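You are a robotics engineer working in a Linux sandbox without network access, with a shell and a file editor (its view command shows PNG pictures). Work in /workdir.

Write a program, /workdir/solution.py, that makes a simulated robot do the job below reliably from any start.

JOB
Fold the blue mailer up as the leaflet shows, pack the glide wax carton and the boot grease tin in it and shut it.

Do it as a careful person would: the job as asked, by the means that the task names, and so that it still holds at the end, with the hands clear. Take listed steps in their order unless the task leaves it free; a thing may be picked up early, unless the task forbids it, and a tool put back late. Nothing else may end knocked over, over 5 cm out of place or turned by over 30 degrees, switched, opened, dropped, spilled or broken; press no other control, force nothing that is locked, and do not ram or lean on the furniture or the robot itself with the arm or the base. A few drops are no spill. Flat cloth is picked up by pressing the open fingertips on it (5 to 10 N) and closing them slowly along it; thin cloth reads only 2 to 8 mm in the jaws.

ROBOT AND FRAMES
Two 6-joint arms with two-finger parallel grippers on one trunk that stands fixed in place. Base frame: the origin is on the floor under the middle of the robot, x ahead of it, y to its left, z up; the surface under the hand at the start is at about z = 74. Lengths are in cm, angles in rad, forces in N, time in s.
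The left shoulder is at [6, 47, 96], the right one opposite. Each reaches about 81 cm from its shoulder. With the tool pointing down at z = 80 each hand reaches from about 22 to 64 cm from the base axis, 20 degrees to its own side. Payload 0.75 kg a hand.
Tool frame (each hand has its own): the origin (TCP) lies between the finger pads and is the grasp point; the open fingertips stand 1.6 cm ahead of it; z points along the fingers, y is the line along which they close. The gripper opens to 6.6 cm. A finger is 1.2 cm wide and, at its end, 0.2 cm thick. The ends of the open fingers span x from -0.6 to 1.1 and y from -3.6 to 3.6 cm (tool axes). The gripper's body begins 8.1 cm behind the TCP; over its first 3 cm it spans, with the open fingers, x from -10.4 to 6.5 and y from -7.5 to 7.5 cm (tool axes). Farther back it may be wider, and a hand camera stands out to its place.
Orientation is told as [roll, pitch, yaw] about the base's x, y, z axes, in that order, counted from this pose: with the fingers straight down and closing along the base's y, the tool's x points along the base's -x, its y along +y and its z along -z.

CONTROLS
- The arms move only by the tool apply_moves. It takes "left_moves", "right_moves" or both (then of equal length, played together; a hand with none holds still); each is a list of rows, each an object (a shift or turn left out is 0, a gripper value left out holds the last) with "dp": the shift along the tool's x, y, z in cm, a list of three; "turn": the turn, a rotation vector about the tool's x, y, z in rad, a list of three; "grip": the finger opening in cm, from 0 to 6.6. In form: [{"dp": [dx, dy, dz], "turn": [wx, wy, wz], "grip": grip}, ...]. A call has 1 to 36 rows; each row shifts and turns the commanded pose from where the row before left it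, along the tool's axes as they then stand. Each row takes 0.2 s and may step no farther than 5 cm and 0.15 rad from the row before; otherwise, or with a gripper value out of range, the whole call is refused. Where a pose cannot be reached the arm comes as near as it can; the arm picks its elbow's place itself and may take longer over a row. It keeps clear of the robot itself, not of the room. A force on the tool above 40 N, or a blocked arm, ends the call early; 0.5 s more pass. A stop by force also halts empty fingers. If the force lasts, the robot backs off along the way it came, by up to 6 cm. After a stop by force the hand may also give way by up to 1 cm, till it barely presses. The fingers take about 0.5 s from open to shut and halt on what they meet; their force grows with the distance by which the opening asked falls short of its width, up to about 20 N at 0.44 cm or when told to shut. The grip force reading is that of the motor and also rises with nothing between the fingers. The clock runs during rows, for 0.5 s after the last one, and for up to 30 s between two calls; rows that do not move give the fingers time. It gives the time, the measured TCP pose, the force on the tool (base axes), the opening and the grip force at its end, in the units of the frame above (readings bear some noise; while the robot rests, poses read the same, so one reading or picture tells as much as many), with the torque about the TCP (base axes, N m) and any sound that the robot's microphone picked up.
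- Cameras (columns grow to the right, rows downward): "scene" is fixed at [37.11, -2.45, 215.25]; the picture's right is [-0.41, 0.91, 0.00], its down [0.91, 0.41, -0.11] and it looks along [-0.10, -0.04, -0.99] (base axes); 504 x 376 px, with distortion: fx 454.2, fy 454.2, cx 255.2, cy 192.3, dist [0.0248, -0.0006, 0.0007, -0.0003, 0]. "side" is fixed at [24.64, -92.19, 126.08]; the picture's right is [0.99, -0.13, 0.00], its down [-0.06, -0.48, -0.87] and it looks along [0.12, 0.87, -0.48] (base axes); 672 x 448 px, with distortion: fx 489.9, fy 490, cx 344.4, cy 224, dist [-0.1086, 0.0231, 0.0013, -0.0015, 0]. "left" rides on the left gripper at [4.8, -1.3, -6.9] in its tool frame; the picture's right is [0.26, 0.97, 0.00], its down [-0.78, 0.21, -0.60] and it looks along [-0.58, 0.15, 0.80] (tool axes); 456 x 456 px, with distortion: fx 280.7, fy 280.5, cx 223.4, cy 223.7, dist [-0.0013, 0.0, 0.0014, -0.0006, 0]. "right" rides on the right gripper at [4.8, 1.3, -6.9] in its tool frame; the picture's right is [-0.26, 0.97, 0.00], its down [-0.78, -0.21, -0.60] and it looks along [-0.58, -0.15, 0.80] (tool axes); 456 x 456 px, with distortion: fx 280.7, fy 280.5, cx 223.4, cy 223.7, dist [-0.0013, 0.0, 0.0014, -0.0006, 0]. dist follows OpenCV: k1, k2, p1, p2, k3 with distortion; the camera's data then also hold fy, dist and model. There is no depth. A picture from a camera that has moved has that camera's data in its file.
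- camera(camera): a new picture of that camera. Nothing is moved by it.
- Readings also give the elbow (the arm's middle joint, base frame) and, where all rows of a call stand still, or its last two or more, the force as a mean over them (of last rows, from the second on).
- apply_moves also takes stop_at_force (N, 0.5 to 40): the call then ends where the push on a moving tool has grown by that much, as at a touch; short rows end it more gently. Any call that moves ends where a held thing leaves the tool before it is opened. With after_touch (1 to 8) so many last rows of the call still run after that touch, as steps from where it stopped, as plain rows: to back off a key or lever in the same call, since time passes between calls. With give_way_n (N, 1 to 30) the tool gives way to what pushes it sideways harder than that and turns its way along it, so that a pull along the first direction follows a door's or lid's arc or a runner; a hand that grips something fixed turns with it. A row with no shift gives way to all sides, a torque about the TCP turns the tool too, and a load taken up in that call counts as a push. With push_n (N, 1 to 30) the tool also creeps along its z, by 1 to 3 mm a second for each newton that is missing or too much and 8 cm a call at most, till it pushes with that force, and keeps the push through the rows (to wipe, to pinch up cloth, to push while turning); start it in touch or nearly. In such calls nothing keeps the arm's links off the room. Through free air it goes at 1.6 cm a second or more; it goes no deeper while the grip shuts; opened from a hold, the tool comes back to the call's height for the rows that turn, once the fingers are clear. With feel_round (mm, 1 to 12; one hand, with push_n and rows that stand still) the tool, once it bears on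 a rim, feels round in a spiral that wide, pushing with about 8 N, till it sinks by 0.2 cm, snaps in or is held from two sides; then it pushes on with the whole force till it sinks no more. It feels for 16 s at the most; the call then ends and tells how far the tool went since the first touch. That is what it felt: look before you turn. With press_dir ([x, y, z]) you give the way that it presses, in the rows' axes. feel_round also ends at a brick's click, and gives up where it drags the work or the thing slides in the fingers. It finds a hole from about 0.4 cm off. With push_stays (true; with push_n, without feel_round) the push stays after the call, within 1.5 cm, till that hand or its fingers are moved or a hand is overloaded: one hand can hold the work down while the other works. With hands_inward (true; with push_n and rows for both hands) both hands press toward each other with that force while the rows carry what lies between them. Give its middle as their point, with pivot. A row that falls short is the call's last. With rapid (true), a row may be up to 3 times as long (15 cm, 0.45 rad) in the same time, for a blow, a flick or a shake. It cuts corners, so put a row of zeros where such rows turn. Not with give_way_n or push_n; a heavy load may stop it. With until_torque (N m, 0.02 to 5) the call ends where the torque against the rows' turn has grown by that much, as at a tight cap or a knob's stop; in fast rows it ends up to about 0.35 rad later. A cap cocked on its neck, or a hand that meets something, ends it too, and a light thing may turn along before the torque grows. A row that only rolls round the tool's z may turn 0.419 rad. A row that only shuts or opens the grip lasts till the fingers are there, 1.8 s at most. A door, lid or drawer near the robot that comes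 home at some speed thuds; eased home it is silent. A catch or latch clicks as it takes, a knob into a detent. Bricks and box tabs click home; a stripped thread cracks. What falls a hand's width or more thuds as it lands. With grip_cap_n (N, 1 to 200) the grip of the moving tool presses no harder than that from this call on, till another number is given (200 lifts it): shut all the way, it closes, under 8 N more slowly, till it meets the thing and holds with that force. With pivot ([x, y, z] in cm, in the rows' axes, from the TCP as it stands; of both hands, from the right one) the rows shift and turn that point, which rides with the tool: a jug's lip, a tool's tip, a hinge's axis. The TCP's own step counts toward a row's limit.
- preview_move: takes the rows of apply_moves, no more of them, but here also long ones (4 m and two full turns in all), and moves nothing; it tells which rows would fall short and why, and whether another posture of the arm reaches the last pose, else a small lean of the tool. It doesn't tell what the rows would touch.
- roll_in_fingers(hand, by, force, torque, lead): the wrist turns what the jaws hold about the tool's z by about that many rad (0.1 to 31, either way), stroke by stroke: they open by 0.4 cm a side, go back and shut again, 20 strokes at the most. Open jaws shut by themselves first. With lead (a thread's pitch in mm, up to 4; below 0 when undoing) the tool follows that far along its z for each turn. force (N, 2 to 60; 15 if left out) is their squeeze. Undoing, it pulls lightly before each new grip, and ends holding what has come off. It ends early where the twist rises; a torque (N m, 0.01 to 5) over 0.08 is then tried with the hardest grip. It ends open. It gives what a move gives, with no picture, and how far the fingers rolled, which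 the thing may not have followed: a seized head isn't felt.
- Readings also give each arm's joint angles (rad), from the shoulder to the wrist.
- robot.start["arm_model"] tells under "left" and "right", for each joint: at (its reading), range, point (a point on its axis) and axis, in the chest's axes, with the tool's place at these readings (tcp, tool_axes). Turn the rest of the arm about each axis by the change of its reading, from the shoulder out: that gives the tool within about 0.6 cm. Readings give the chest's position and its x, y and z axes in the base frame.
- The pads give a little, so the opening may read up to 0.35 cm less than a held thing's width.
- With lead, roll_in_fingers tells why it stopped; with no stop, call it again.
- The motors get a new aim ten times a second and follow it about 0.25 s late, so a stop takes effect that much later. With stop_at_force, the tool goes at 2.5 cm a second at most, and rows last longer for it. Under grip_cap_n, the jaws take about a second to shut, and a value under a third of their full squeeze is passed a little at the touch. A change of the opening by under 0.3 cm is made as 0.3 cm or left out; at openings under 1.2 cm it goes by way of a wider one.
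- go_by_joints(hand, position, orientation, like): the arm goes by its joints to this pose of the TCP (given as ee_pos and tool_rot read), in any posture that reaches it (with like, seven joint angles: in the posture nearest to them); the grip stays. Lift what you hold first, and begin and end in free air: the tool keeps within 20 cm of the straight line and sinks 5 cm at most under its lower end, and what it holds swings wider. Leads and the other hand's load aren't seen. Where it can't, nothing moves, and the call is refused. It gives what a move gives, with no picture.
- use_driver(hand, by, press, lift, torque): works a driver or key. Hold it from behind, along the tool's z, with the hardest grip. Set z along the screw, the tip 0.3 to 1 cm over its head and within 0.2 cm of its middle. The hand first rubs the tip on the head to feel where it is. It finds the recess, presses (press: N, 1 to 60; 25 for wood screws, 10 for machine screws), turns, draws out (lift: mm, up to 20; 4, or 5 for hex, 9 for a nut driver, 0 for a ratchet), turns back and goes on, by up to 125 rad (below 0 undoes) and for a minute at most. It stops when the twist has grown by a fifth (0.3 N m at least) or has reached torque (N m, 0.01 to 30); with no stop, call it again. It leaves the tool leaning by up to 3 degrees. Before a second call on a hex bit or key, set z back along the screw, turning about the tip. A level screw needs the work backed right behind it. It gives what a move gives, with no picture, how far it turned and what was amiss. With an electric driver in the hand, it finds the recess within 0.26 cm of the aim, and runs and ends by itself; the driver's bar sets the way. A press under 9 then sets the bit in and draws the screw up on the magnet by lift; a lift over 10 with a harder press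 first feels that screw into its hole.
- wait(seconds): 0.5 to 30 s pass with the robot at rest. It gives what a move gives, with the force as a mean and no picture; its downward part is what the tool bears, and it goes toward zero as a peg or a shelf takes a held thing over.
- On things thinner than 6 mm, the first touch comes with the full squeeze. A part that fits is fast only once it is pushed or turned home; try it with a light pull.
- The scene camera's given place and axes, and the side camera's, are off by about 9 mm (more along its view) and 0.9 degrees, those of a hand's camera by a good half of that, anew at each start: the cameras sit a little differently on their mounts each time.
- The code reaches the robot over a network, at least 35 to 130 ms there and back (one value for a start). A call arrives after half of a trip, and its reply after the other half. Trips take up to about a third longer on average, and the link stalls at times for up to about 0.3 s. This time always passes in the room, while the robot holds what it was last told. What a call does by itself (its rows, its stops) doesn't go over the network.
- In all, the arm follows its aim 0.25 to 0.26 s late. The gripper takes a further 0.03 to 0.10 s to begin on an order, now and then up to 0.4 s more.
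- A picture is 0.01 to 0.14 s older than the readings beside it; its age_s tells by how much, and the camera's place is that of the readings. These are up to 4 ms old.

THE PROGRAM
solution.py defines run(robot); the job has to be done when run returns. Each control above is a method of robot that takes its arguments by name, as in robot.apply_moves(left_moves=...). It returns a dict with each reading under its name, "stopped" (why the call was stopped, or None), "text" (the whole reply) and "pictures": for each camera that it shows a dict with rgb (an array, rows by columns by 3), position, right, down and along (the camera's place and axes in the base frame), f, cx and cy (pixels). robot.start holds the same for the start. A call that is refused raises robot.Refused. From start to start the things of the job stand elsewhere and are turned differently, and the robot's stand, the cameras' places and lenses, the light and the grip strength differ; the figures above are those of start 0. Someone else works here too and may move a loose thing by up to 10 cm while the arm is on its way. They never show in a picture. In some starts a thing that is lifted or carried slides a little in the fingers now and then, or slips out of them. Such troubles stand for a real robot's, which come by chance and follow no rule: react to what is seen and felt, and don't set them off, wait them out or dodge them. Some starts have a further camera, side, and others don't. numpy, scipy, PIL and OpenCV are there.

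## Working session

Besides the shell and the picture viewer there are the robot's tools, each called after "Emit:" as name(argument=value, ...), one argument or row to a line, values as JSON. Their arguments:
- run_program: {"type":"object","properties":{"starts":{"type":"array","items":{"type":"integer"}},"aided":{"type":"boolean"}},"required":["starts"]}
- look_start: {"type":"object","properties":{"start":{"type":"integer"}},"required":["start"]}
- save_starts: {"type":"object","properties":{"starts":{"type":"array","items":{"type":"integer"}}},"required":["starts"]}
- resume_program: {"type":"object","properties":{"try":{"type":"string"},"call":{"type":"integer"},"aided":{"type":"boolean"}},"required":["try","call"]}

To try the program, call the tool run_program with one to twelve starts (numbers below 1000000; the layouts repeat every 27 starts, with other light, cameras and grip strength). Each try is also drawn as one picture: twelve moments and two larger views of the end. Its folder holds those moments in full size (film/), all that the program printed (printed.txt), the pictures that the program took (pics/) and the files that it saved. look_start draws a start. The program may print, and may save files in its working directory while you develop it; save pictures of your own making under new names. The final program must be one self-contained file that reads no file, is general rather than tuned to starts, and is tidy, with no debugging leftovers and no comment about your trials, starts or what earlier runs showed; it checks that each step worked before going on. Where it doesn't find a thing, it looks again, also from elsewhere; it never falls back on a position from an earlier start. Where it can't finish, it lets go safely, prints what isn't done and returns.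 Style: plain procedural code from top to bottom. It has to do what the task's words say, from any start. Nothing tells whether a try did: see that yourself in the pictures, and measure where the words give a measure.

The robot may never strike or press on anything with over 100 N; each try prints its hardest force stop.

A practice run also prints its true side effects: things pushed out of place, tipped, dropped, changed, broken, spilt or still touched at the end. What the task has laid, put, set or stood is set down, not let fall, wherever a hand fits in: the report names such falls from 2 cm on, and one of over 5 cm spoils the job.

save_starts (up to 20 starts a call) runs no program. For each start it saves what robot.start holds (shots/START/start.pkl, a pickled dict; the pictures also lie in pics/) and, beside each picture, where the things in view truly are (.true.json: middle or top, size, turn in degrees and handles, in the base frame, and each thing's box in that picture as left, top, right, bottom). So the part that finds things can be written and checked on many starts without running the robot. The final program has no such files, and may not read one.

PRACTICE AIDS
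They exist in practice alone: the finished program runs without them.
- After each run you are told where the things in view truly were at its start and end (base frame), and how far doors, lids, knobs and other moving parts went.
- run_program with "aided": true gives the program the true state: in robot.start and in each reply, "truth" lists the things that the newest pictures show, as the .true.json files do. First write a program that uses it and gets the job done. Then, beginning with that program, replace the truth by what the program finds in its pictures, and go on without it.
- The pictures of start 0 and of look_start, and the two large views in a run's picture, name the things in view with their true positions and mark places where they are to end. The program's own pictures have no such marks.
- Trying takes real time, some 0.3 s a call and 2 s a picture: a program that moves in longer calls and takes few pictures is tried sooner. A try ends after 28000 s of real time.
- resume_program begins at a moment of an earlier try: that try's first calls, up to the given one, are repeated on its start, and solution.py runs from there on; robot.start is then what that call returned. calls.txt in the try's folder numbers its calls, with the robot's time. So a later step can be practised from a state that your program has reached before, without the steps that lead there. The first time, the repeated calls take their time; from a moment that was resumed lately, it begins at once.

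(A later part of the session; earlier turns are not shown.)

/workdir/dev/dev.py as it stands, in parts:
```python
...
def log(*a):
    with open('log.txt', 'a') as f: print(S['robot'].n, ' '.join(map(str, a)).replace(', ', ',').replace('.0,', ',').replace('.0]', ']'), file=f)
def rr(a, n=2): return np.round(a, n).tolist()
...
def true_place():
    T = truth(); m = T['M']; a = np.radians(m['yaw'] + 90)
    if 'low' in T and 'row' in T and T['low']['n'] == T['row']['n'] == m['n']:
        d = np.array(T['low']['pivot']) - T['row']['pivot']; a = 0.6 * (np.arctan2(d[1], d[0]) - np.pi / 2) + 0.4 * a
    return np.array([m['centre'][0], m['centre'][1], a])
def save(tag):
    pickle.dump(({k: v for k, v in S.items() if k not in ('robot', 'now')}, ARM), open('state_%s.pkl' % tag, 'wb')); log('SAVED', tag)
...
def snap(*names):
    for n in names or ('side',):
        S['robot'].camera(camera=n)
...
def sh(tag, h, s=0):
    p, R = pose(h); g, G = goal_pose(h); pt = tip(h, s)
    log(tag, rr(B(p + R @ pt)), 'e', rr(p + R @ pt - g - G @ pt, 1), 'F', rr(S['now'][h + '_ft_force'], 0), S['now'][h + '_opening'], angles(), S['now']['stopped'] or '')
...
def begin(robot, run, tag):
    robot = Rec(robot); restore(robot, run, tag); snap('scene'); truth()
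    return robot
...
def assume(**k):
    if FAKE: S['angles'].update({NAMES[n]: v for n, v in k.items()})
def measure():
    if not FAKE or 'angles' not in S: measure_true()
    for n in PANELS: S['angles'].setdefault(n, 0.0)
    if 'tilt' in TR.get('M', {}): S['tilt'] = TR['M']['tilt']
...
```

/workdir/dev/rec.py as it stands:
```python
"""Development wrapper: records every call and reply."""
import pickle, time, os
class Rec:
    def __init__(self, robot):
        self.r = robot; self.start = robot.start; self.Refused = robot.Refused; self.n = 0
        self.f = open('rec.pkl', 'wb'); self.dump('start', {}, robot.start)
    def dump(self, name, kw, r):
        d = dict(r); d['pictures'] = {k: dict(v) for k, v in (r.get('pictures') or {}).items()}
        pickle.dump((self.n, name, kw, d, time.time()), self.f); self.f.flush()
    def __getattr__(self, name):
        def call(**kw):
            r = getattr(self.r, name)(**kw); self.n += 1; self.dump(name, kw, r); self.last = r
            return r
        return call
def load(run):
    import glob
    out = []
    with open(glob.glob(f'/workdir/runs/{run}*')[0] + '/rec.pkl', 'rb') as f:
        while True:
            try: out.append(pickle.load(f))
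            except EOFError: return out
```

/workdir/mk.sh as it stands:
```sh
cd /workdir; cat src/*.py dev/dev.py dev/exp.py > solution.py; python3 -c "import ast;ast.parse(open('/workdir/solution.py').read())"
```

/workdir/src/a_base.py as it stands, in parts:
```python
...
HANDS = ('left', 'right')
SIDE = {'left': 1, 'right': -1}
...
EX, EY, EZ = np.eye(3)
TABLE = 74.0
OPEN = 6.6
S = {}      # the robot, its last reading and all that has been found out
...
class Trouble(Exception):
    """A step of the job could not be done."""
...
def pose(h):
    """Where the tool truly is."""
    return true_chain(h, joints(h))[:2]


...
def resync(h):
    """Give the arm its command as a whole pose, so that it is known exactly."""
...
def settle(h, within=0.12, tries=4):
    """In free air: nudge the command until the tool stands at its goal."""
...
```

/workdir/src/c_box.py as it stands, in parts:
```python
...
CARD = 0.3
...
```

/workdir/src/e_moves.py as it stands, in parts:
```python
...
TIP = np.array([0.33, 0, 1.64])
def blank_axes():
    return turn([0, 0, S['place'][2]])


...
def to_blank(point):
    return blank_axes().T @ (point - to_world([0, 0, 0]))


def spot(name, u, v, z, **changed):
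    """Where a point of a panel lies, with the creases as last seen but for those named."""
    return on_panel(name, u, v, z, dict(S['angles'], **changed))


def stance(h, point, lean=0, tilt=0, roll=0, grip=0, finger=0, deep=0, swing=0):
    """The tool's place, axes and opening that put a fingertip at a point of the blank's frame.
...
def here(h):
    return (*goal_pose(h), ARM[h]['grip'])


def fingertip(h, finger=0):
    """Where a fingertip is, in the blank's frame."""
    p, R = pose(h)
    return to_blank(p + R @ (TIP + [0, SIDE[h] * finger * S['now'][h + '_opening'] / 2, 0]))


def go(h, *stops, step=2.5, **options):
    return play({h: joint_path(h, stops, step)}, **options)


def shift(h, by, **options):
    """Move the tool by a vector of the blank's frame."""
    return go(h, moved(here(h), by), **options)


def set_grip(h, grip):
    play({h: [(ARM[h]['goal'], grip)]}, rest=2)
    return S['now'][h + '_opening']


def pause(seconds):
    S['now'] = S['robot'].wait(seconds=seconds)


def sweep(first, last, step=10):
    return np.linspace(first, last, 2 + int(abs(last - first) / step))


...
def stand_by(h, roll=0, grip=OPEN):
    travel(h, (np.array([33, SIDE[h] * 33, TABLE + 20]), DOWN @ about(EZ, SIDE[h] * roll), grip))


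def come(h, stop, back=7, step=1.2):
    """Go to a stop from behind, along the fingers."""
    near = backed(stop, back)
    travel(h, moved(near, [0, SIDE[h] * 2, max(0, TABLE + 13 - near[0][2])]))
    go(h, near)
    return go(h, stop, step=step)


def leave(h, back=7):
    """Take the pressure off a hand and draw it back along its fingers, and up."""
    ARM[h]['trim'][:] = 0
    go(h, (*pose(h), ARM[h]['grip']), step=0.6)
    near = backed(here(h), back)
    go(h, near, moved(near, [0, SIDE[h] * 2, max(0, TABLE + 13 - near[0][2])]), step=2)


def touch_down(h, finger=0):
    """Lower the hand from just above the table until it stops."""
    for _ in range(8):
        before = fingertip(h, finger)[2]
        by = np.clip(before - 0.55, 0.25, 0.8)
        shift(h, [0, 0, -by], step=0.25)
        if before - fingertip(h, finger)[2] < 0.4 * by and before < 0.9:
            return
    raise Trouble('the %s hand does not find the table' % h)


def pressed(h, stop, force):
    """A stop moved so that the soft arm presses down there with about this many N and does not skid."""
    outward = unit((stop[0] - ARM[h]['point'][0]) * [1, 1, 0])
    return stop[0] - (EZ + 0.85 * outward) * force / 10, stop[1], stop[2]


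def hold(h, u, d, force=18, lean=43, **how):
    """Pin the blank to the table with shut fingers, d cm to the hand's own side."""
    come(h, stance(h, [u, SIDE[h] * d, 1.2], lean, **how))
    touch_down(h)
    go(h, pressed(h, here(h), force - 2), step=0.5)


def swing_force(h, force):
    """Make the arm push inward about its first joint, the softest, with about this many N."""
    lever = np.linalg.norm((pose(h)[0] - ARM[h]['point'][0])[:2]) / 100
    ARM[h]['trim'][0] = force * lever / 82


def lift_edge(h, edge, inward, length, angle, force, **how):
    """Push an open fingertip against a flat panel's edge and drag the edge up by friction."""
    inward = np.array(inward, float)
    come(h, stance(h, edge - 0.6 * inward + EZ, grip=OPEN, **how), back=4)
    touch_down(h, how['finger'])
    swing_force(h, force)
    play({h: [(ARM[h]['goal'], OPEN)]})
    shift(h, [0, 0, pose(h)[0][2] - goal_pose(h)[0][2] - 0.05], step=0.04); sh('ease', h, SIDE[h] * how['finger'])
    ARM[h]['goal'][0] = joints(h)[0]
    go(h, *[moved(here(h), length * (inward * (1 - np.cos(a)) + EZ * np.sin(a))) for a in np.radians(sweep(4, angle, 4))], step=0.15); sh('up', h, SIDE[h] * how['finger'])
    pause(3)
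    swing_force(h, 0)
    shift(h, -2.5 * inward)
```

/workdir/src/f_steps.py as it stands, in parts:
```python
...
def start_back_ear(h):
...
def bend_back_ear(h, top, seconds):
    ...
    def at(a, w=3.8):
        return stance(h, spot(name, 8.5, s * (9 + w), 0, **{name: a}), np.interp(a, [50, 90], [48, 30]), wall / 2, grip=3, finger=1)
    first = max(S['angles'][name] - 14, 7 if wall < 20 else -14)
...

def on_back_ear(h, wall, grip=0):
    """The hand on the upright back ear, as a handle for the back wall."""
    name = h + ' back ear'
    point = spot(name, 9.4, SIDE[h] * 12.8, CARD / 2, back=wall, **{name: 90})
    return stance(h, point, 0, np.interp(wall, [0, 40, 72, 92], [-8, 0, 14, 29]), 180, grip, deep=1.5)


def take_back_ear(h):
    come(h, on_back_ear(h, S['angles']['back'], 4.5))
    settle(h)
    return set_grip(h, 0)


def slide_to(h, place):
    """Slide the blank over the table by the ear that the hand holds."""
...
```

Emit:
resume_program(
  try="runs/029_start13",
  call=69,
  aided=true,
)

```text
start 13: the program ran to its end; ended at 298 s after 81 calls; force stops 1, the hardest at 40 N; side effects: none; picture: runs/030_start13/film.png
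truly, at the start (base frame, cm): blue mailer middle [36.8, 0.3, 74.1], turned -91.0 degrees; glide wax carton middle [48.6, 25.7, 74.9], turned -35.0 degrees; blue mailer inside top [37.2, 0.2, 74.3], turned -91.0 degrees; boot grease tin middle [44.0, -35.3, 74.9], turned -97.0 degrees; blue mailer right wall top middle [36.5, -15.7, 74.1], turned to 0.0 degrees (shut 90.0, open 0.0); blue mailer right outer wall middle [36.6, -12.2, 74.1], turned to -0.0 degrees (shut 90.0, open 0.0); blue mailer right inner wall middle [36.5, -19.2, 74.1], turned to 0.0 degrees (shut 90.0, open 0.0); blue mailer right back ear middle [45.3, -11.4, 74.1], turned to 0.0 degrees (shut 90.0, open 0.0); blue mailer right front ear middle [27.9, -11.1, 74.1], turned to -0.0 degrees (shut 90.0, open 0.0); blue mailer left outer wall middle [37.0, 12.7, 74.1], turned to -0.0 degrees (shut 90.0, open 0.0); blue mailer left front ear middle [28.3, 11.9, 74.1], turned to -0.0 degrees (shut 90.0, open 0.0); blue mailer right lid wing middle [54.1, -10.6, 74.1], turned to 0.0 degrees (shut 90.0, open 0.0); blue mailer left wall top middle [37.1, 16.2, 74.1], turned to 0.0 degrees (shut 90.0, open 0.0); blue mailer back wall middle [45.6, 0.1, 74.1], turned to -0.0 degrees (shut 90.0, open 0.0); blue mailer left inner wall middle [37.2, 19.7, 74.1], turned to 0.0 degrees (shut 90.0, open 0.0); blue mailer front wall middle [28.0, 0.4, 74.1], turned to 0.0 degrees (shut 90.0, open 0.0)
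truly, at the end (base frame, cm): blue mailer middle [33.0, 8.5, 74.1], turned -107.0 degrees; glide wax carton middle [48.6, 25.7, 74.9], turned -35.0 degrees; blue mailer inside top [33.4, 8.4, 74.3], turned -107.0 degrees; boot grease tin middle [44.0, -35.3, 74.9], turned -97.0 degrees; blue mailer back wall middle [41.4, 5.9, 74.2], turned to 0.0 degrees (shut 90.0, open 0.0); blue mailer left outer wall middle [36.7, 20.4, 74.2], turned to 0.0 degrees (shut 90.0, open 0.0); blue mailer front wall middle [24.6, 11.1, 74.2], turned to 0.0 degrees (shut 90.0, open 0.0); blue mailer left back ear middle [44.7, 16.9, 74.2], turned to 1.1 degrees (shut 90.0, open 0.0); blue mailer left front ear middle [28.1, 22.0, 74.2], turned to 0.4 degrees (shut 90.0, open 0.0); blue mailer left wall top middle [37.7, 23.8, 74.2], turned to 0.3 degrees (shut 90.0, open 0.0); blue mailer right back ear middle [38.5, -3.1, 76.6], turned to 79.8 degrees (shut 90.0, open 0.0); blue mailer right outer wall middle [29.3, -3.4, 74.2], turned to 0.2 degrees (shut 90.0, open 0.0); blue mailer left inner wall middle [38.7, 27.1, 74.2], turned to 0.4 degrees (shut 90.0, open 0.0); blue mailer lid middle [49.7, 3.4, 74.2], turned to -0.0 degrees (shut 90.0, open 0.0); blue mailer right front ear middle [21.3, 0.1, 74.2], turned to 0.2 degrees (shut 90.0, open 0.0); blue mailer left lid wing middle [52.8, 13.4, 74.2], turned to 0.9 degrees (shut 90.0, open 0.0)
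truly, parts that move: blue mailer right wall top turns from 90 (shut) to 0 (open) degrees: 0 at the start, 0 to 0.3 on the way, 0.3 at the end; blue mailer right outer wall turns from 90 (shut) to 0 (open) degrees: -0 at the start, -0.1 to 0.6 on the way, 0.2 at the end; blue mailer right inner wall turns from 90 (shut) to 0 (open) degrees: 0 at the start, 0 to 0 on the way, -0 at the end; blue mailer right back ear turns from 90 (shut) to 0 (open) degrees: 0 at the start, 0 to 144.4 on the way, 79.8 at the end; blue mailer right front ear turns from 90 (shut) to 0 (open) degrees: -0 at the start, -0 to 0.2 on the way, 0.2 at the end; blue mailer left outer wall turns from 90 (shut) to 0 (open) degrees: -0 at the start, -0.2 to 0.5 on the way, 0 at the end; blue mailer left front ear turns from 90 (shut) to 0 (open) degrees: -0 at the start, -0 to 0.8 on the way, 0.4 at the end; blue mailer right lid wing turns from 90 (shut) to 0 (open) degrees: 0 at the start, 0 to 1.7 on the way, 1 at the end
```

```bash
cd /workdir; cat runs/030_start13/log.txt
```

```text
3 unload [4.44,2.8,0.68] F [-3,1,-4] g 0.0 23.2 [36.8,0.3,74.6] 2 [74.2,75]
4 up1 [4.07,3.11,0.99] F [8,-7,-8] g 0.0 23.6 [36.5,0.6,74.9] 3 [74.3,75.4]
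7 open [3.95,3.16,1.15] F [-0,-1,-5] g 1.5 0.2 [36.4,1.3,74.4] 3 [74,74.8]
8 up2 [4.07,3.16,3.09] F [7,-7,-9] g 1.5 0.1 [36.5,1.3,76.5] 9 [75,78.1]
14 == [22,43,0,0] touch [0.19,2.67,0.44] F [-7,7,10] g 0.0 25.8 [31.8,5.9,74.1] 0 [74,74.3]
16 pressed [0.09,2.94,0.46] F [5,-8,17] g 0.0 25.4 [31.7,6.1,74.1] 0 [74,74.3]
18 up [-0.04,2.95,1.49] F [6,-5,-9] g 0.0 25.4 [31.7,6.1,74.1] 0 [74,74.3]
26 == [22,43,0,3] touch [0.38,1.73,1.6] F [-4,6,7] g 2.98 0.0 [31.7,6,74.1] 0 [74,74.3]
28 pressed [0.35,1.88,1.49] F [3,-4,23] g 2.73 0.0 [31.8,6,74.1] 0 [74,74.3]
30 up [0.54,1.86,2.73] F [6,-5,-8] g 3.0 0.2 [31.9,6.1,75.2] 5 [74.3,76.1]
38 == [30,43,0,3] touch [0.4,1.58,1.58] F [-5,6,10] g 2.98 0.0 [31.9,6.9,74.1] 0 [74,74.3]
40 pressed [0.37,1.77,1.47] F [4,-6,29] g 2.62 0.0 [31.9,6.8,74.1] 0 [74,74.3]
42 up [0.56,1.65,2.78] F [6,-4,-8] g 3.0 0.0 [32,6.9,75.2] 5 [74.3,76]
50 == [22,40,90,6] touch [0.5,2.6,0.82] F [-5,8,14] g 6.05 1.3 [32.7,9,74.1] 0 [74,74.3]
52 pressed [0.51,2.73,0.78] F [2,-3,28] g 5.97 0.1 [32.7,9,74.1] 0 [74,74.3]
54 up [0.66,2.57,2.11] F [6,-4,-8] g 6.0 0.1 [32.8,8.9,74.2] 0 [74,74.3]
62 == [30,40,90,6] touch [0.49,2.87,0.84] F [-6,6,11] g 6.05 1.2 [32.8,8.8,74.1] 0 [74,74.3]
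63   STOP stopped in row 8 (left hand): the force on the tool passed its limit at 40 N (the readings are from after the stop); the commanded pose is now the measured one []
64 pressed [0.49,3.1,0.81] F [-0,1,1] g 6.03 0.0 [32.8,8.7,74.1] 0 [74,74.3]
66 up [0.89,3.03,2.75] F [6,-4,-8] g 6.0 0.1 [32.8,8.7,74.1] 0 [74,74.3]
75 == [22,40,90,0] touch [0.79,2.62,0.77] F [-7,7,12] g 0.0 25.5 [33,8.6,74.1] 0 [74,74.3]
77 pressed [0.86,2.63,0.82] F [5,-7,26] g 0.0 25.5 [33,8.5,74.1] 0 [74,74.3]
79 up [0.9,2.42,2.65] F [2,-3,-7] g 0.0 25.4 [33,8.5,74.1] 0 [74,74.3]
```

```bash
cd /workdir; python3 - <<'E'
s=open('src/e_moves.py').read()
a=s.index('def touch_down'); b=s.index('def pressed')
s=s[:a]+'''def height(h):
    """How high the lowest corner of the fingertips is over the table."""
    p, R = pose(h)
    half = S['now'][h + '_opening'] / 2 + 0.2
    return min((p + R @ [x, y, 1.64])[2] for x in (-0.3, 1.1) for y in (-half, half)) - TABLE


def touch_down(h):
    """Lower the hand from just above the table until it stops."""
    for _ in range(8):
        before = height(h)
        by = np.clip(before - 0.45, 0.25, 0.8)
        shift(h, [0, 0, -by], step=0.25)
        if before - height(h) < 0.4 * by and before < 0.8:
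            return
    raise Trouble('the %s hand does not find the table' % h)


'''+s[b:]
a=s.index('def hold('); b=s.index('def swing_force')
s=s[:a]+'''def hold(h, u, d, force=18, lean=40, grip=5):
    """Pin the blank to the table with the sides of both fingertips, d cm to the hand's own side."""
    come(h, stance(h, [u, SIDE[h] * d, 1.5], lean, roll=90, grip=grip))
    touch_down(h)
    go(h, pressed(h, here(h), force - 6), step=0.5)


'''+s[b:]
s=s.replace("touch_down(h, how['finger'])","touch_down(h)")
s=s.replace("""    return to_blank(p + R @ (TIP + [0, SIDE[h] * finger""","""    return to_blank(p + R @ (TIP + [0, SIDE[h] * finger""")
open('src/e_moves.py','w').write(s)
s=open('src/f_steps.py').read()
s+='''

def start_front_wall(h):
    for force in (12, 15, 10, 17, 12):
        lift_edge(h, np.array([-11.95, -SIDE[h], 0]), EX, 6.3, 36, -force, tilt=5, roll=90, finger=-1)
        measure(); sh('lifted', h)
        if S['angles']['front'] > 6:
            return
    raise Trouble('the front wall does not lift')


def bend_front_wall(h, top, seconds):
    def at(a, off=0.0):
        v = SIDE[h] * 5.5
        edge, face = spot('front', -11.95, v, 0, front=a), spot('front', -10.8, v, 0, front=a)
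        point = face if a > 90 else np.array([edge[0], v, max(face[2], edge[2] - 1.15, 0.6)])
        return stance(h, point - off * EX, np.interp(a, [20, 60], [15, 35]), 0, 90, np.interp(a, [25, 60], [OPEN, 2.6]), -1)
    first = S['angles']['front']
    come(h, at(first, 1.2), back=5)
    for a0, a1 in ((first, 50), (50, 90), (90, top)):
        if a1 > first:
            go(h, *[at(a, np.interp(a, [40, 80], [-0.9, -0.3]) if a < 90 else 0) for a in sweep(max(a0, first), a1, 6)], step=0.5); sh('front', h, -SIDE[h])
    pause(seconds); sh('held', h, -SIDE[h])
    go(h, *[at(a) for a in sweep(top, 70)], at(70, 0.8), step=1)
    leave(h, 5)
'''
open('src/f_steps.py','w').write(s)
E
cat > dev/exp.py <<'E'
def run(robot):
    begin(robot, '010', 'cal')
    S['gauge'] = S['place'] - true_place(); S['gauge'][2] = 0
    for h in HANDS: resync(h)
    for h in HANDS: stand_by(h)
    measure()
    h, o = 'right', 'left'
    hold(o, 5, 3, 20); sh('hold', o)
    assume(rbe=15); start_back_ear(h)
    bend_back_ear(h, 158, 20); assume(rbe=90); measure(); sh('ear', h)
    leave(o); measure()
    log('pinch', take_back_ear(h)); sh('pinched', h)
    slide_to(h, [29, 0, 0]); measure(); sh('slid', h)
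    hold(o, -1.5, 0.5, 20); sh('hold', o); measure()
    for a in (24, 48, 72):
        assume(B=a - 20); go(h, *[on_back_ear(h, b) for b in sweep(a - 20, a)], step=0.5); sh('wall', h)
    snap(); pause(20); assume(B=39)
    go(h, *[on_back_ear(h, b) for b in sweep(72, 39)], step=0.7); sh('down', h)
    leave(o); measure(); sh('free', h)
    slide_to(h, [36.5, 0, 0]); measure(); sh('slid', h)
    set_grip(h, 4); leave(h); measure(); sh('end', h); save('back'); snap()
    h, o = o, h
    hold(o, 1, 3.5, 18, lean=35); measure(); sh('hold', o)
    bend_back_ear(h, 158, 20); assume(lbe=90); measure(); sh('ear', h)
    leave(o); stand_by(h, 90); hold(o, 3.3, 4, 24, lean=28, grip=3); measure(); sh('hold', o); save('ears')
    assume(F=15); start_front_wall(h)
    bend_front_wall(h, 142, 20); assume(F=86); measure(); sh('end', h); save('front'); snap()
E
./mk.sh; python3 dev/fake.py 010 34 2>&1 | tail -30
```

```text
63 SAVED back
67   near rrail/right back ear=0.6
68   near rrail/right back ear=0.5
69   near rrail/right back ear=0.3
70   near rrail/right back ear=0.3
71   near rrail/right back ear=0.3
72   near rrail/right back ear=0.2
77   wrist 0.24
80   wrist 0.24
83   near rrail/right back ear=0.6
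91   near rrail/right back ear=0.6
92   near rrail/right back ear=0.4
93   near rrail/right back ear=0.4
94   near rrail/right back ear=0.5
95 SAVED ears
116 SAVED front

dry run ok
```

```bash
cd /workdir; sed -i 's|wall / 2, grip=3|wall / 4, grip=3|' src/f_steps.py; sed -i 's/hold(o, 1, 3.5, 18, lean=35)/hold(o, 3.3, 4.5, 24, lean=26, grip=3)/; s/leave(o); stand_by(h, 90); hold(o, 3.3, 4, 24, lean=28, grip=3); measure(); sh(.hold., o); save/stand_by(h, 90); save/' dev/exp.py; ./mk.sh; python3 dev/fake.py 010 34 2>&1 | tail -30
```

```text
63 SAVED back
70   near rrail/right back ear=0.7
71   near rrail/right back ear=0.7
84 SAVED ears
105 SAVED front

dry run ok
```

Emit:
resume_program(
  try="runs/010_start13",
  call=34,
  aided=true,
)

```text
start 13: the program ran to its end; ended at 327 s after 117 calls; force stops 0; side effects: coach mailer is still touched; picture: runs/031_start13/film.png
truly, at the start (base frame, cm): blue mailer middle [36.8, 0.3, 74.1], turned -91.0 degrees; glide wax carton middle [48.6, 25.7, 74.9], turned -35.0 degrees; blue mailer inside top [37.2, 0.2, 74.3], turned -91.0 degrees; boot grease tin middle [44.0, -35.3, 74.9], turned -97.0 degrees; blue mailer right wall top middle [36.5, -15.7, 74.1], turned to 0.0 degrees (shut 90.0, open 0.0); blue mailer right outer wall middle [36.6, -12.2, 74.1], turned to -0.0 degrees (shut 90.0, open 0.0); blue mailer right inner wall middle [36.5, -19.2, 74.1], turned to 0.0 degrees (shut 90.0, open 0.0); blue mailer right back ear middle [45.3, -11.4, 74.1], turned to 0.0 degrees (shut 90.0, open 0.0); blue mailer right front ear middle [27.9, -11.1, 74.1], turned to -0.0 degrees (shut 90.0, open 0.0); blue mailer left outer wall middle [37.0, 12.7, 74.1], turned to -0.0 degrees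 (shut 90.0, open 0.0); blue mailer left front ear middle [28.3, 11.9, 74.1], turned to -0.0 degrees (shut 90.0, open 0.0); blue mailer right lid wing middle [54.1, -10.6, 74.1], turned to 0.0 degrees (shut 90.0, open 0.0); blue mailer left wall top middle [37.1, 16.2, 74.1], turned to 0.0 degrees (shut 90.0, open 0.0); blue mailer back wall middle [45.6, 0.1, 74.1], turned to -0.0 degrees (shut 90.0, open 0.0); blue mailer left inner wall middle [37.2, 19.7, 74.1], turned to 0.0 degrees (shut 90.0, open 0.0); blue mailer front wall middle [28.0, 0.4, 74.1], turned to 0.0 degrees (shut 90.0, open 0.0)
truly, at the end (base frame, cm): blue mailer middle [39.4, 0.0, 74.1], turned -102.0 degrees; glide wax carton middle [48.6, 25.7, 74.9], turned -35.0 degrees; blue mailer inside top [39.7, -0.1, 74.3], turned -102.0 degrees; boot grease tin middle [44.0, -35.3, 74.9], turned -97.0 degrees; blue mailer right back ear middle [45.4, -11.1, 77.0], turned to 77.7 degrees (shut 90.0, open 0.0); blue mailer back wall middle [47.9, -1.9, 74.6], turned to 7.4 degrees (shut 90.0, open 0.0); blue mailer right outer wall middle [36.7, -12.2, 74.2], turned to 0.1 degrees (shut 90.0, open 0.0); blue mailer right wall top middle [35.9, -15.6, 74.2], turned to -0.0 degrees (shut 90.0, open 0.0); blue mailer left front ear middle [33.5, 13.1, 74.9], turned to 1.0 degrees (shut 90.0, open 0.0); blue mailer front wall middle [30.9, 1.9, 74.9], turned to 13.9 degrees (shut 90.0, open 0.0); blue mailer right front ear middle [28.5, -9.4, 74.9], turned to -0.0 degrees (shut 90.0, open 0.0); blue mailer right inner wall middle [35.2, -18.9, 74.2], turned to -0.0 degrees (shut 90.0, open 0.0); blue mailer lid middle [56.3, -3.7, 75.6], turned to -0.8 degrees (shut 90.0, open 0.0); blue mailer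 left back ear middle [49.5, 7.4, 77.0], turned to 81.5 degrees (shut 90.0, open 0.0); blue mailer right lid wing middle [54.1, -14.0, 75.6], turned to 0.0 degrees (shut 90.0, open 0.0); blue mailer left outer wall middle [42.0, 12.2, 74.2], turned to 0.1 degrees (shut 90.0, open 0.0)
truly, parts that move: blue mailer right wall top turns from 90 (shut) to 0 (open) degrees: 0 at the start, -0.1 to 0 on the way, -0 at the end; blue mailer right outer wall turns from 90 (shut) to 0 (open) degrees: -0 at the start, -0 to 1.1 on the way, 0.1 at the end; blue mailer right inner wall turns from 90 (shut) to 0 (open) degrees: 0 at the start, 0 to 0 on the way, -0 at the end; blue mailer right back ear turns from 90 (shut) to 0 (open) degrees: 0 at the start, 0 to 160.4 on the way, 77.7 at the end; blue mailer right front ear turns from 90 (shut) to 0 (open) degrees: -0 at the start, -0 to -0 on the way, -0 at the end; blue mailer left outer wall turns from 90 (shut) to 0 (open) degrees: -0 at the start, -0 to 1.3 on the way, 0.1 at the end; blue mailer left front ear turns from 90 (shut) to 0 (open) degrees: -0 at the start, -0 to 1.3 on the way, 1 at the end; blue mailer right lid wing turns from 90 (shut) to 0 (open) degrees: 0 at the start, 0 to 0 on the way, 0 at the end
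```

```bash
cd /workdir; cat runs/031_start13/log.txt
```

```text
14 hold [5.38,2.79,0.8] e [1.1,-1.1,1.9] F [9,-9,13] 4.95 M[36.9,0],-1  
24 ease [8.48,-14.38,0.1] e [-0.1,0.4,0.1] F [6,-6,-3] 6.6 M[36.8,0.2],-1  
25 up [8.13,-13.6,2.72] e [0,-0.3,-0.2] F [4,-10,-2] 6.6 M[36.7,0.3],-1 rbe=30 
28 lifted [8.34,-13.08,2.87] e [0.1,-0.6,-0.3] F [12,9,-6] 6.6 M[36.7,0.3],-1 rbe=13 
32 under [8.91,-12.95,0.39] e [0.4,-0.2,-0.1] F [-8,-5,5] 3.0 M[36.7,0.3],-1 rbe=14 
33 top [8.95,-5.77,1.66] e [0.4,-0.2,-0] F [-9,-6,4] 3.0 M[36.7,0.3],-1 rbe=158 
38 ear [8.55,-14.25,11.94] e [0,-0.2,0.1] F [10,5,-6] 3.0 M[36.7,0.3],-1 rbe=80 
49 pinch 0.17
49 pinched [8.9,-9.25,2.1] e [-0.3,-0.2,-0.4] F [10,9,-0] 0.17 M[36.8,0.1],-1 rbe=90 
51 slid [8.78,-8.97,2.23] e [-0,-0.3,-0.2] F [11,11,-1] 0.17 M[29.7,0.2],-1 rbe=90 
58 hold [-1.27,0.26,0.87] e [0.7,-1.3,1.8] F [2,-6,16] 5.0 M[29.7,0.1],-1,t1 rbe=90 
60 wall [7.72,-9.74,2.65] e [0.3,-0.7,-1] F [14,14,-14] 0.2 M[29.3,-0.2],-3,t1 B=4 F=1 rbe=90 
61 wall [6.48,-10.33,3.14] e [1.1,-1.3,-0.8] F [15,12,-14] 0.2 M[28.8,-0.4],-6,t2 B=10 F=2 rbe=90 
62 wall [5.48,-10.53,3.25] e [1.9,-1.6,-0.2] F [13,7,-8] 0.2 M[28.6,-0.5],-7 B=23 F=1 rbe=89 
65 down [6.51,-10.2,3] e [0.4,-1.2,-1] F [-9,-12,-8] 0.2 M[28.8,-0.3],-6,t1 B=11 F=1 rbe=90 
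68 free [8.2,-8.98,3.34] e [-0,-0.2,-0.6] F [-2,-3,-2] 0.17 M[27.7,0],-1,t2 B=11 F=1 lfe=1 low=1 rbe=89 
70 slid [8.3,-9,3.85] e [-0,-0.1,-0.1] F [-11,-10,1] 0.17 M[36.6,0.5],0,t3 B=10 F=1 lfe=1 low=1 rbe=88 
74 end [8.35,-11.3,10.75] e [0,-0.4,-0.6] F [12,12,-2] 3.98 M[36.7,0.5],0,t8 B=8 F=1 lfe=1 rbe=88 
74 SAVED back
82 hold [3.64,-4.6,0.94] e [1.3,1.1,2.1] F [5,4,23] 2.98 M[36.7,0.5],0,t4 B=4 F=1 lfe=1 rbe=84 row=1 
86 under [9.49,13.96,0.29] e [1,1.2,-0.4] F [-7,7,5] 3.05 M[36.7,0.4],0 B=6 F=1 lbe=2 lfe=1? rbe=75 
87 top [8.87,5.7,1.9] e [0.5,0.2,0] F [-8,9,5] 3.0 M[36.7,0.4],0 B=7 F=1 L=-1 lbe=161 lfe=1? rbe=75 
92 ear [8.24,14.22,11.63] e [-0.1,0.2,-0.2] F [9,-5,-5] 3.0 M[36.7,0.4],0 B=7 F=1 L=-1 lbe=81 lfe=1? rbe=75 
93 SAVED ears
101 ease [-11.88,-0.53,0.13] e [0.7,0.5,-0] F [-12,7,10] 6.6 M[36.7,0.4],0 B=7 L=-1 lbe=81 lfe=1 rbe=75 
102 up [-9.81,0.3,3.03] e [0.5,0.9,-0.8] F [-9,3,-6] 6.6 M[38.1,0.2],-6 B=7 F=28 lbe=82 lfe=1 rbe=78 
105 lifted [-11.18,-1.24,3.72] e [-0.3,0.2,-0.4] F [6,-15,-5] 6.6 M[38.1,0.2],-6 B=7 F=11 lbe=82 lfe=1 rbe=78 
109 front [-10.26,5.14,3.42] e [-1.2,-0.2,-0.6] F [3,-9,-8] 3.8 M[38.6,0.1],-8 B=7 F=32 lbe=82? lfe=1 rbe=78 
110 front [-5.62,5.4,5.15] e [0.2,-0.1,-0.2] F [-7,6,3] 2.6 M[39.4,0],-12 B=7 F=14 lbe=82 lfe=1 rbe=78 
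111 front [-1.49,5.41,3.31] e [0.2,-0.1,-0.1] F [-7,6,4] 2.6 M[39.4,0],-12 B=7 F=14 lbe=82 lfe=1 rbe=78 
112 held [-1.36,5.3,3.21] e [0.3,-0.2,-0.2] F [-2,2,2] 2.6 M[39.4,0],-12 B=7 F=14 lbe=82 lfe=1 rbe=78 
116 end [-9.93,9.35,11.47] e [-0.2,0.1,-0] F [6,-6,-5] 2.6 M[39.4,0],-12 B=7 F=14 lbe=82 lfe=1 rbe=78 
116 SAVED front
```

```bash
cd /workdir; python3 - <<'E'
s=open('src/f_steps.py').read()
a=s.index('def on_back_ear'); b=s.index('def take_back_ear')
s=s[:a]+'''def on_back_ear(h, wall, grip=0, lead=0):
    """The hand on the upright back ear, as a handle for the back wall."""
    name = h + ' back ear'
    point = spot(name, 9.2, SIDE[h] * 12.4, CARD / 2, back=wall, **{name: 90})
    return stance(h, point, 0, wall + lead - 25, 0, grip, deep=2)


'''+s[b:]
open('src/f_steps.py','w').write(s)
E
cat > dev/exp.py <<'E'
def mm(tag, h):
    R = blank_axes().T @ pose(h)[1]; sh(tag, h); log('   tilt', rr(np.degrees(np.arctan2(R[0, 2], -R[2, 2])), 1), 'M', S['now'][h + '_moment'])
def run(robot):
    begin(robot, '010', 'cal')
    S['gauge'] = S['place'] - true_place(); S['gauge'][2] = 0
    for h in HANDS: resync(h)
    for h in HANDS: stand_by(h)
    measure()
    h, o = 'right', 'left'
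    hold(o, 5, 3, 20); sh('hold', o)
    assume(rbe=15); start_back_ear(h)
    bend_back_ear(h, 150, 3); assume(rbe=90); measure(); sh('ear', h)
    leave(o); stand_by(o); measure(); save('ear')
    log('pinch', take_back_ear(h)); mm('pinched', h)
    slide_to(h, [29, 0, 0]); measure(); mm('slid', h); save('slid')
    for a in (15, 30, 45, 60, 75):
        assume(B=a - 10); go(h, *[pressed(h, on_back_ear(h, b), b / 10) for b in sweep(a - 10, a)], step=0.5); mm('wall', h)
    snap(); pause(20); mm('held', h); assume(B=39)
    go(h, *[on_back_ear(h, b) for b in sweep(72, 39)], step=0.7); mm('down', h)
    measure(); slide_to(h, [36, 0, 0]); measure(); mm('slid', h); save('back0')
    set_grip(h, 4); leave(h); measure(); sh('end', h); save('back'); snap()
E
./mk.sh; python3 dev/fake.py 010 34 2>&1 | tail -30
```

```text
38 SAVED ear

Traceback (most recent call last):
  File "/workdir/dev/fake.py", line 35, in <module>
    try: G['run'](Fake(r))
         ~~~~~~~~^^^^^^^^^
  File "/workdir/solution.py", line 810, in run
    log('pinch', take_back_ear(h)); mm('pinched', h)
                 ~~~~~~~~~~~~~^^^
  File "/workdir/solution.py", line 637, in take_back_ear
    come(h, on_back_ear(h, S['angles']['back'], 4.5))
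    ~~~~^^^^^^^^^^^^^^^^^^^^^^^^^^^^^^^^^^^^^^^^^^^^^
  File "/workdir/solution.py", line 540, in come
    travel(h, moved(near, [0, SIDE[h] * 2, max(0, TABLE + 13 - near[0][2])]))
    ~~~~~~^^^^^^^^^^^^^^^^^^^^^^^^^^^^^^^^^^^^^^^^^^^^^^^^^^^^^^^^^^^^^^^^^^^
  File "/workdir/solution.py", line 514, in travel
    q1 = posture(h, stop[0], stop[1])
  File "/workdir/solution.py", line 529, in posture
    raise Trouble('the %s hand cannot reach %s' % (h, np.round(p, 1)))
Trouble: the right hand cannot reach [ 48.7 -11.3  87. ]
```

```bash
cd /workdir; python3 - <<'E'
s=open('src/f_steps.py').read()
s=s.replace("def on_back_ear(h, wall, grip=0, lead=0):","def on_back_ear(h, wall, grip=0, lead=-25):").replace("wall + lead - 25, 0","wall + lead, 0").replace("S['angles']['back'], 4.5))","S['angles']['back'], 4.5, 0))")
open('src/f_steps.py','w').write(s)
s=open('dev/exp.py').read()
s=s.replace("save('slid')\n","save('slid')\n    set_grip(h, 2); measure(); go(h, on_back_ear(h, 0, 2), step=1); settle(h); set_grip(h, 0); mm('regrip', h)\n").replace("[29, 0, 0]","[28, 0, 0]")
open('dev/exp.py','w').write(s)
E
./mk.sh; python3 dev/fake.py 010 34 2>&1 | tail -30
```

```text
38 SAVED ear
43 SAVED slid
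55 SAVED back0
58 SAVED back

dry run ok
```

Emit:
resume_program(
  try="runs/010_start13",
  call=34,
  aided=true,
)

```text
start 13: the program ran to its end; ended at 182 s after 72 calls; force stops 0; side effects: none; picture: runs/032_start13/film.png
truly, at the start (base frame, cm): blue mailer middle [36.8, 0.3, 74.1], turned -91.0 degrees; glide wax carton middle [48.6, 25.7, 74.9], turned -35.0 degrees; blue mailer inside top [37.2, 0.2, 74.3], turned -91.0 degrees; boot grease tin middle [44.0, -35.3, 74.9], turned -97.0 degrees; blue mailer right wall top middle [36.5, -15.7, 74.1], turned to 0.0 degrees (shut 90.0, open 0.0); blue mailer right outer wall middle [36.6, -12.2, 74.1], turned to -0.0 degrees (shut 90.0, open 0.0); blue mailer right inner wall middle [36.5, -19.2, 74.1], turned to 0.0 degrees (shut 90.0, open 0.0); blue mailer right back ear middle [45.3, -11.4, 74.1], turned to 0.0 degrees (shut 90.0, open 0.0); blue mailer right front ear middle [27.9, -11.1, 74.1], turned to -0.0 degrees (shut 90.0, open 0.0); blue mailer left outer wall middle [37.0, 12.7, 74.1], turned to -0.0 degrees (shut 90.0, open 0.0); blue mailer left front ear middle [28.3, 11.9, 74.1], turned to -0.0 degrees (shut 90.0, open 0.0); blue mailer right lid wing middle [54.1, -10.6, 74.1], turned to 0.0 degrees (shut 90.0, open 0.0); blue mailer left wall top middle [37.1, 16.2, 74.1], turned to 0.0 degrees (shut 90.0, open 0.0); blue mailer back wall middle [45.6, 0.1, 74.1], turned to -0.0 degrees (shut 90.0, open 0.0); blue mailer left inner wall middle [37.2, 19.7, 74.1], turned to 0.0 degrees (shut 90.0, open 0.0); blue mailer front wall middle [28.0, 0.4, 74.1], turned to 0.0 degrees (shut 90.0, open 0.0)
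truly, at the end (base frame, cm): blue mailer middle [36.1, 0.5, 74.1], turned -90.0 degrees; glide wax carton middle [48.6, 25.7, 74.9], turned -35.0 degrees; blue mailer inside top [36.5, 0.5, 74.3], turned -90.0 degrees; boot grease tin middle [44.0, -35.3, 74.9], turned -97.0 degrees; blue mailer right back ear middle [42.9, -8.8, 77.9], turned to 84.7 degrees (shut 90.0, open 0.0); blue mailer right lid wing middle [51.6, -10.1, 80.6], turned to 0.0 degrees (shut 90.0, open 0.0); blue mailer right outer wall middle [36.1, -12.0, 74.2], turned to 0.2 degrees (shut 90.0, open 0.0); blue mailer right wall top middle [36.1, -15.5, 74.2], turned to -0.0 degrees (shut 90.0, open 0.0); blue mailer right inner wall middle [36.0, -18.9, 74.2], turned to -0.0 degrees (shut 90.0, open 0.0); blue mailer back wall middle [44.4, 0.5, 75.9], turned to 32.9 degrees (shut 90.0, open 0.0); blue mailer lid middle [51.6, 0.4, 80.6], turned to 0.1 degrees (shut 90.0, open 0.0); blue mailer right front ear middle [27.4, -11.0, 74.2], turned to 0.1 degrees (shut 90.0, open 0.0); blue mailer tuck flap middle [58.6, 0.4, 85.1], turned to -0.0 degrees (shut 90.0, open 0.0); blue mailer front wall middle [27.3, 0.5, 74.2], turned to 0.0 degrees (shut 90.0, open 0.0); blue mailer left inner wall middle [36.1, 19.9, 74.2], turned to 0.0 degrees (shut 90.0, open 0.0); blue mailer left lid wing middle [51.7, 11.0, 80.6], turned to 0.0 degrees (shut 90.0, open 0.0)
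truly, parts that move: blue mailer right wall top turns from 90 (shut) to 0 (open) degrees: 0 at the start, 0 to 0 on the way, -0 at the end; blue mailer right outer wall turns from 90 (shut) to 0 (open) degrees: -0 at the start, -0 to 0.2 on the way, 0.2 at the end; blue mailer right inner wall turns from 90 (shut) to 0 (open) degrees: 0 at the start, 0 to 0 on the way, -0 at the end; blue mailer right back ear turns from 90 (shut) to 0 (open) degrees: 0 at the start, 0 to 147.7 on the way, 84.7 at the end; blue mailer right front ear turns from 90 (shut) to 0 (open) degrees: -0 at the start, -0 to 0.1 on the way, 0.1 at the end; blue mailer left outer wall turns from 90 (shut) to 0 (open) degrees: -0 at the start, -0 to -0 on the way, 0 at the end; blue mailer left front ear turns from 90 (shut) to 0 (open) degrees: -0 at the start, -0 to -0 on the way, 0 at the end; blue mailer right lid wing turns from 90 (shut) to 0 (open) degrees: 0 at the start, 0 to 0 on the way, 0 at the end
```

```bash
cd /workdir; cat runs/032_start13/log.txt
```

```text
13 hold [5.23,2.87,0.84] e [1,-1,1.7] F [9,-9,12] 4.95 M[36.8,0.1],-1  
23 ease [8.48,-14.26,0.04] e [-0.1,0.5,0.1] F [14,1,-4] 6.6 M[36.7,0.3],-1  
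24 up [7.96,-13.45,2.8] e [-0.1,-0.2,-0.1] F [6,-8,-2] 6.6 M[36.6,0.4],-1 rbe=31 
27 lifted [8.26,-13.05,2.68] e [0,-0.5,-0.5] F [8,5,-5] 6.6 M[36.6,0.4],-1 rbe=14 
31 under [8.79,-12.96,0.53] e [0.3,-0.2,0.1] F [-8,-4,5] 3.0 M[36.6,0.4],-1 rbe=15 
32 top [8.92,-6.02,2.32] e [0.4,-0.2,0.1] F [-8,-8,5] 3.0 M[36.6,0.4],-1 rbe=147 
37 ear [8.62,-14.17,11.67] e [-0.1,-0.1,-0.1] F [9,4,-6] 3.0 M[36.6,0.4],-1 rbe=82 
41 SAVED ear
46 pinch 0.17
46 pinched [9.32,-8.89,1.55] e [0.1,0.1,-0] F [-11,-10,1] 0.17 M[36.7,0.6],-2 rbe=90 
46    tilt -0.1 M [0.13,-0.24,0.01]
48 slid [9.22,-8.99,1.53] e [0.1,-0.3,-0] F [9,9,-5] 0.17 M[28.5,0.3],-1 rbe=90 
48    tilt -0.2 M [-0.08,0.05,0]
48 SAVED slid
56 regrip [8.7,-8.82,1.92] e [0.3,0.2,0.2] F [7,6,1] 0.17 M[28.5,0.5],-1 rbe=90 
56    tilt -24.3 M [0.04,0.11,0.02]
57 wall [8.07,-9.15,2.64] e [0.3,-0.1,0.4] F [9,9,-2] 0.17 M[28.5,0.3],-2 B=14 rbe=90 
57    tilt -10.0 M [-0.03,0.58,0.02]
58 wall [7.44,-9.19,3.09] e [0.4,0,0.5] F [8,8,-1] 0.17 M[28.5,0.3],-2 B=27 rbe=90 
58    tilt 5.0 M [-0.14,0.54,-0.04]
59 wall [6.75,-9.17,3.48] e [0.5,0.1,0.7] F [5,6,2] 0.17 M[28.5,0.3],-2 B=40 rbe=89 
59    tilt 20.5 M [-0.26,0.46,-0.1]
60 wall [5.96,-9.21,3.72] e [0.6,0.2,1] F [-0,-2,14] 0.17 M[28.5,0.3],-2 B=54 rbe=90 
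60    tilt 35.7 M [0.1,0.4,-0.02]
61 wall [5.11,-9.19,3.68] e [0.6,0.3,1.2] F [-2,-3,17] 0.2 M[28.5,0.3],-2 B=68 rbe=89 
61    tilt 51.0 M [-0.02,0.29,-0.03]
63 held [5.09,-9.17,3.66] e [0.6,0.4,1.2] F [-1,-2,16] 0.17 M[28.5,0.3],-1 B=68 rbe=89 
63    tilt 51.3 M [-0.07,0.03,-0.1]
64 down [6.94,-8.74,3.33] e [0.2,0.3,0.2] F [-6,-8,3] 0.17 M[28.1,0.6],-1,t2 B=33 rbe=90 
64    tilt 14.3 M [0.13,-0.16,0.12]
67 slid [7.42,-9.13,3.24] e [0.1,0.3,0.2] F [-6,-6,4] 0.17 M[36.1,0.5],0,t2 B=33 rbe=90 
67    tilt 14.3 M [-0.05,-0.04,0.06]
67 SAVED back0
71 end [5.53,-11.43,10.86] e [-0.1,-0.2,-0.5] F [9,10,-4] 3.98 M[36.1,0.5],0 B=33 rbe=85 
71 SAVED back
```

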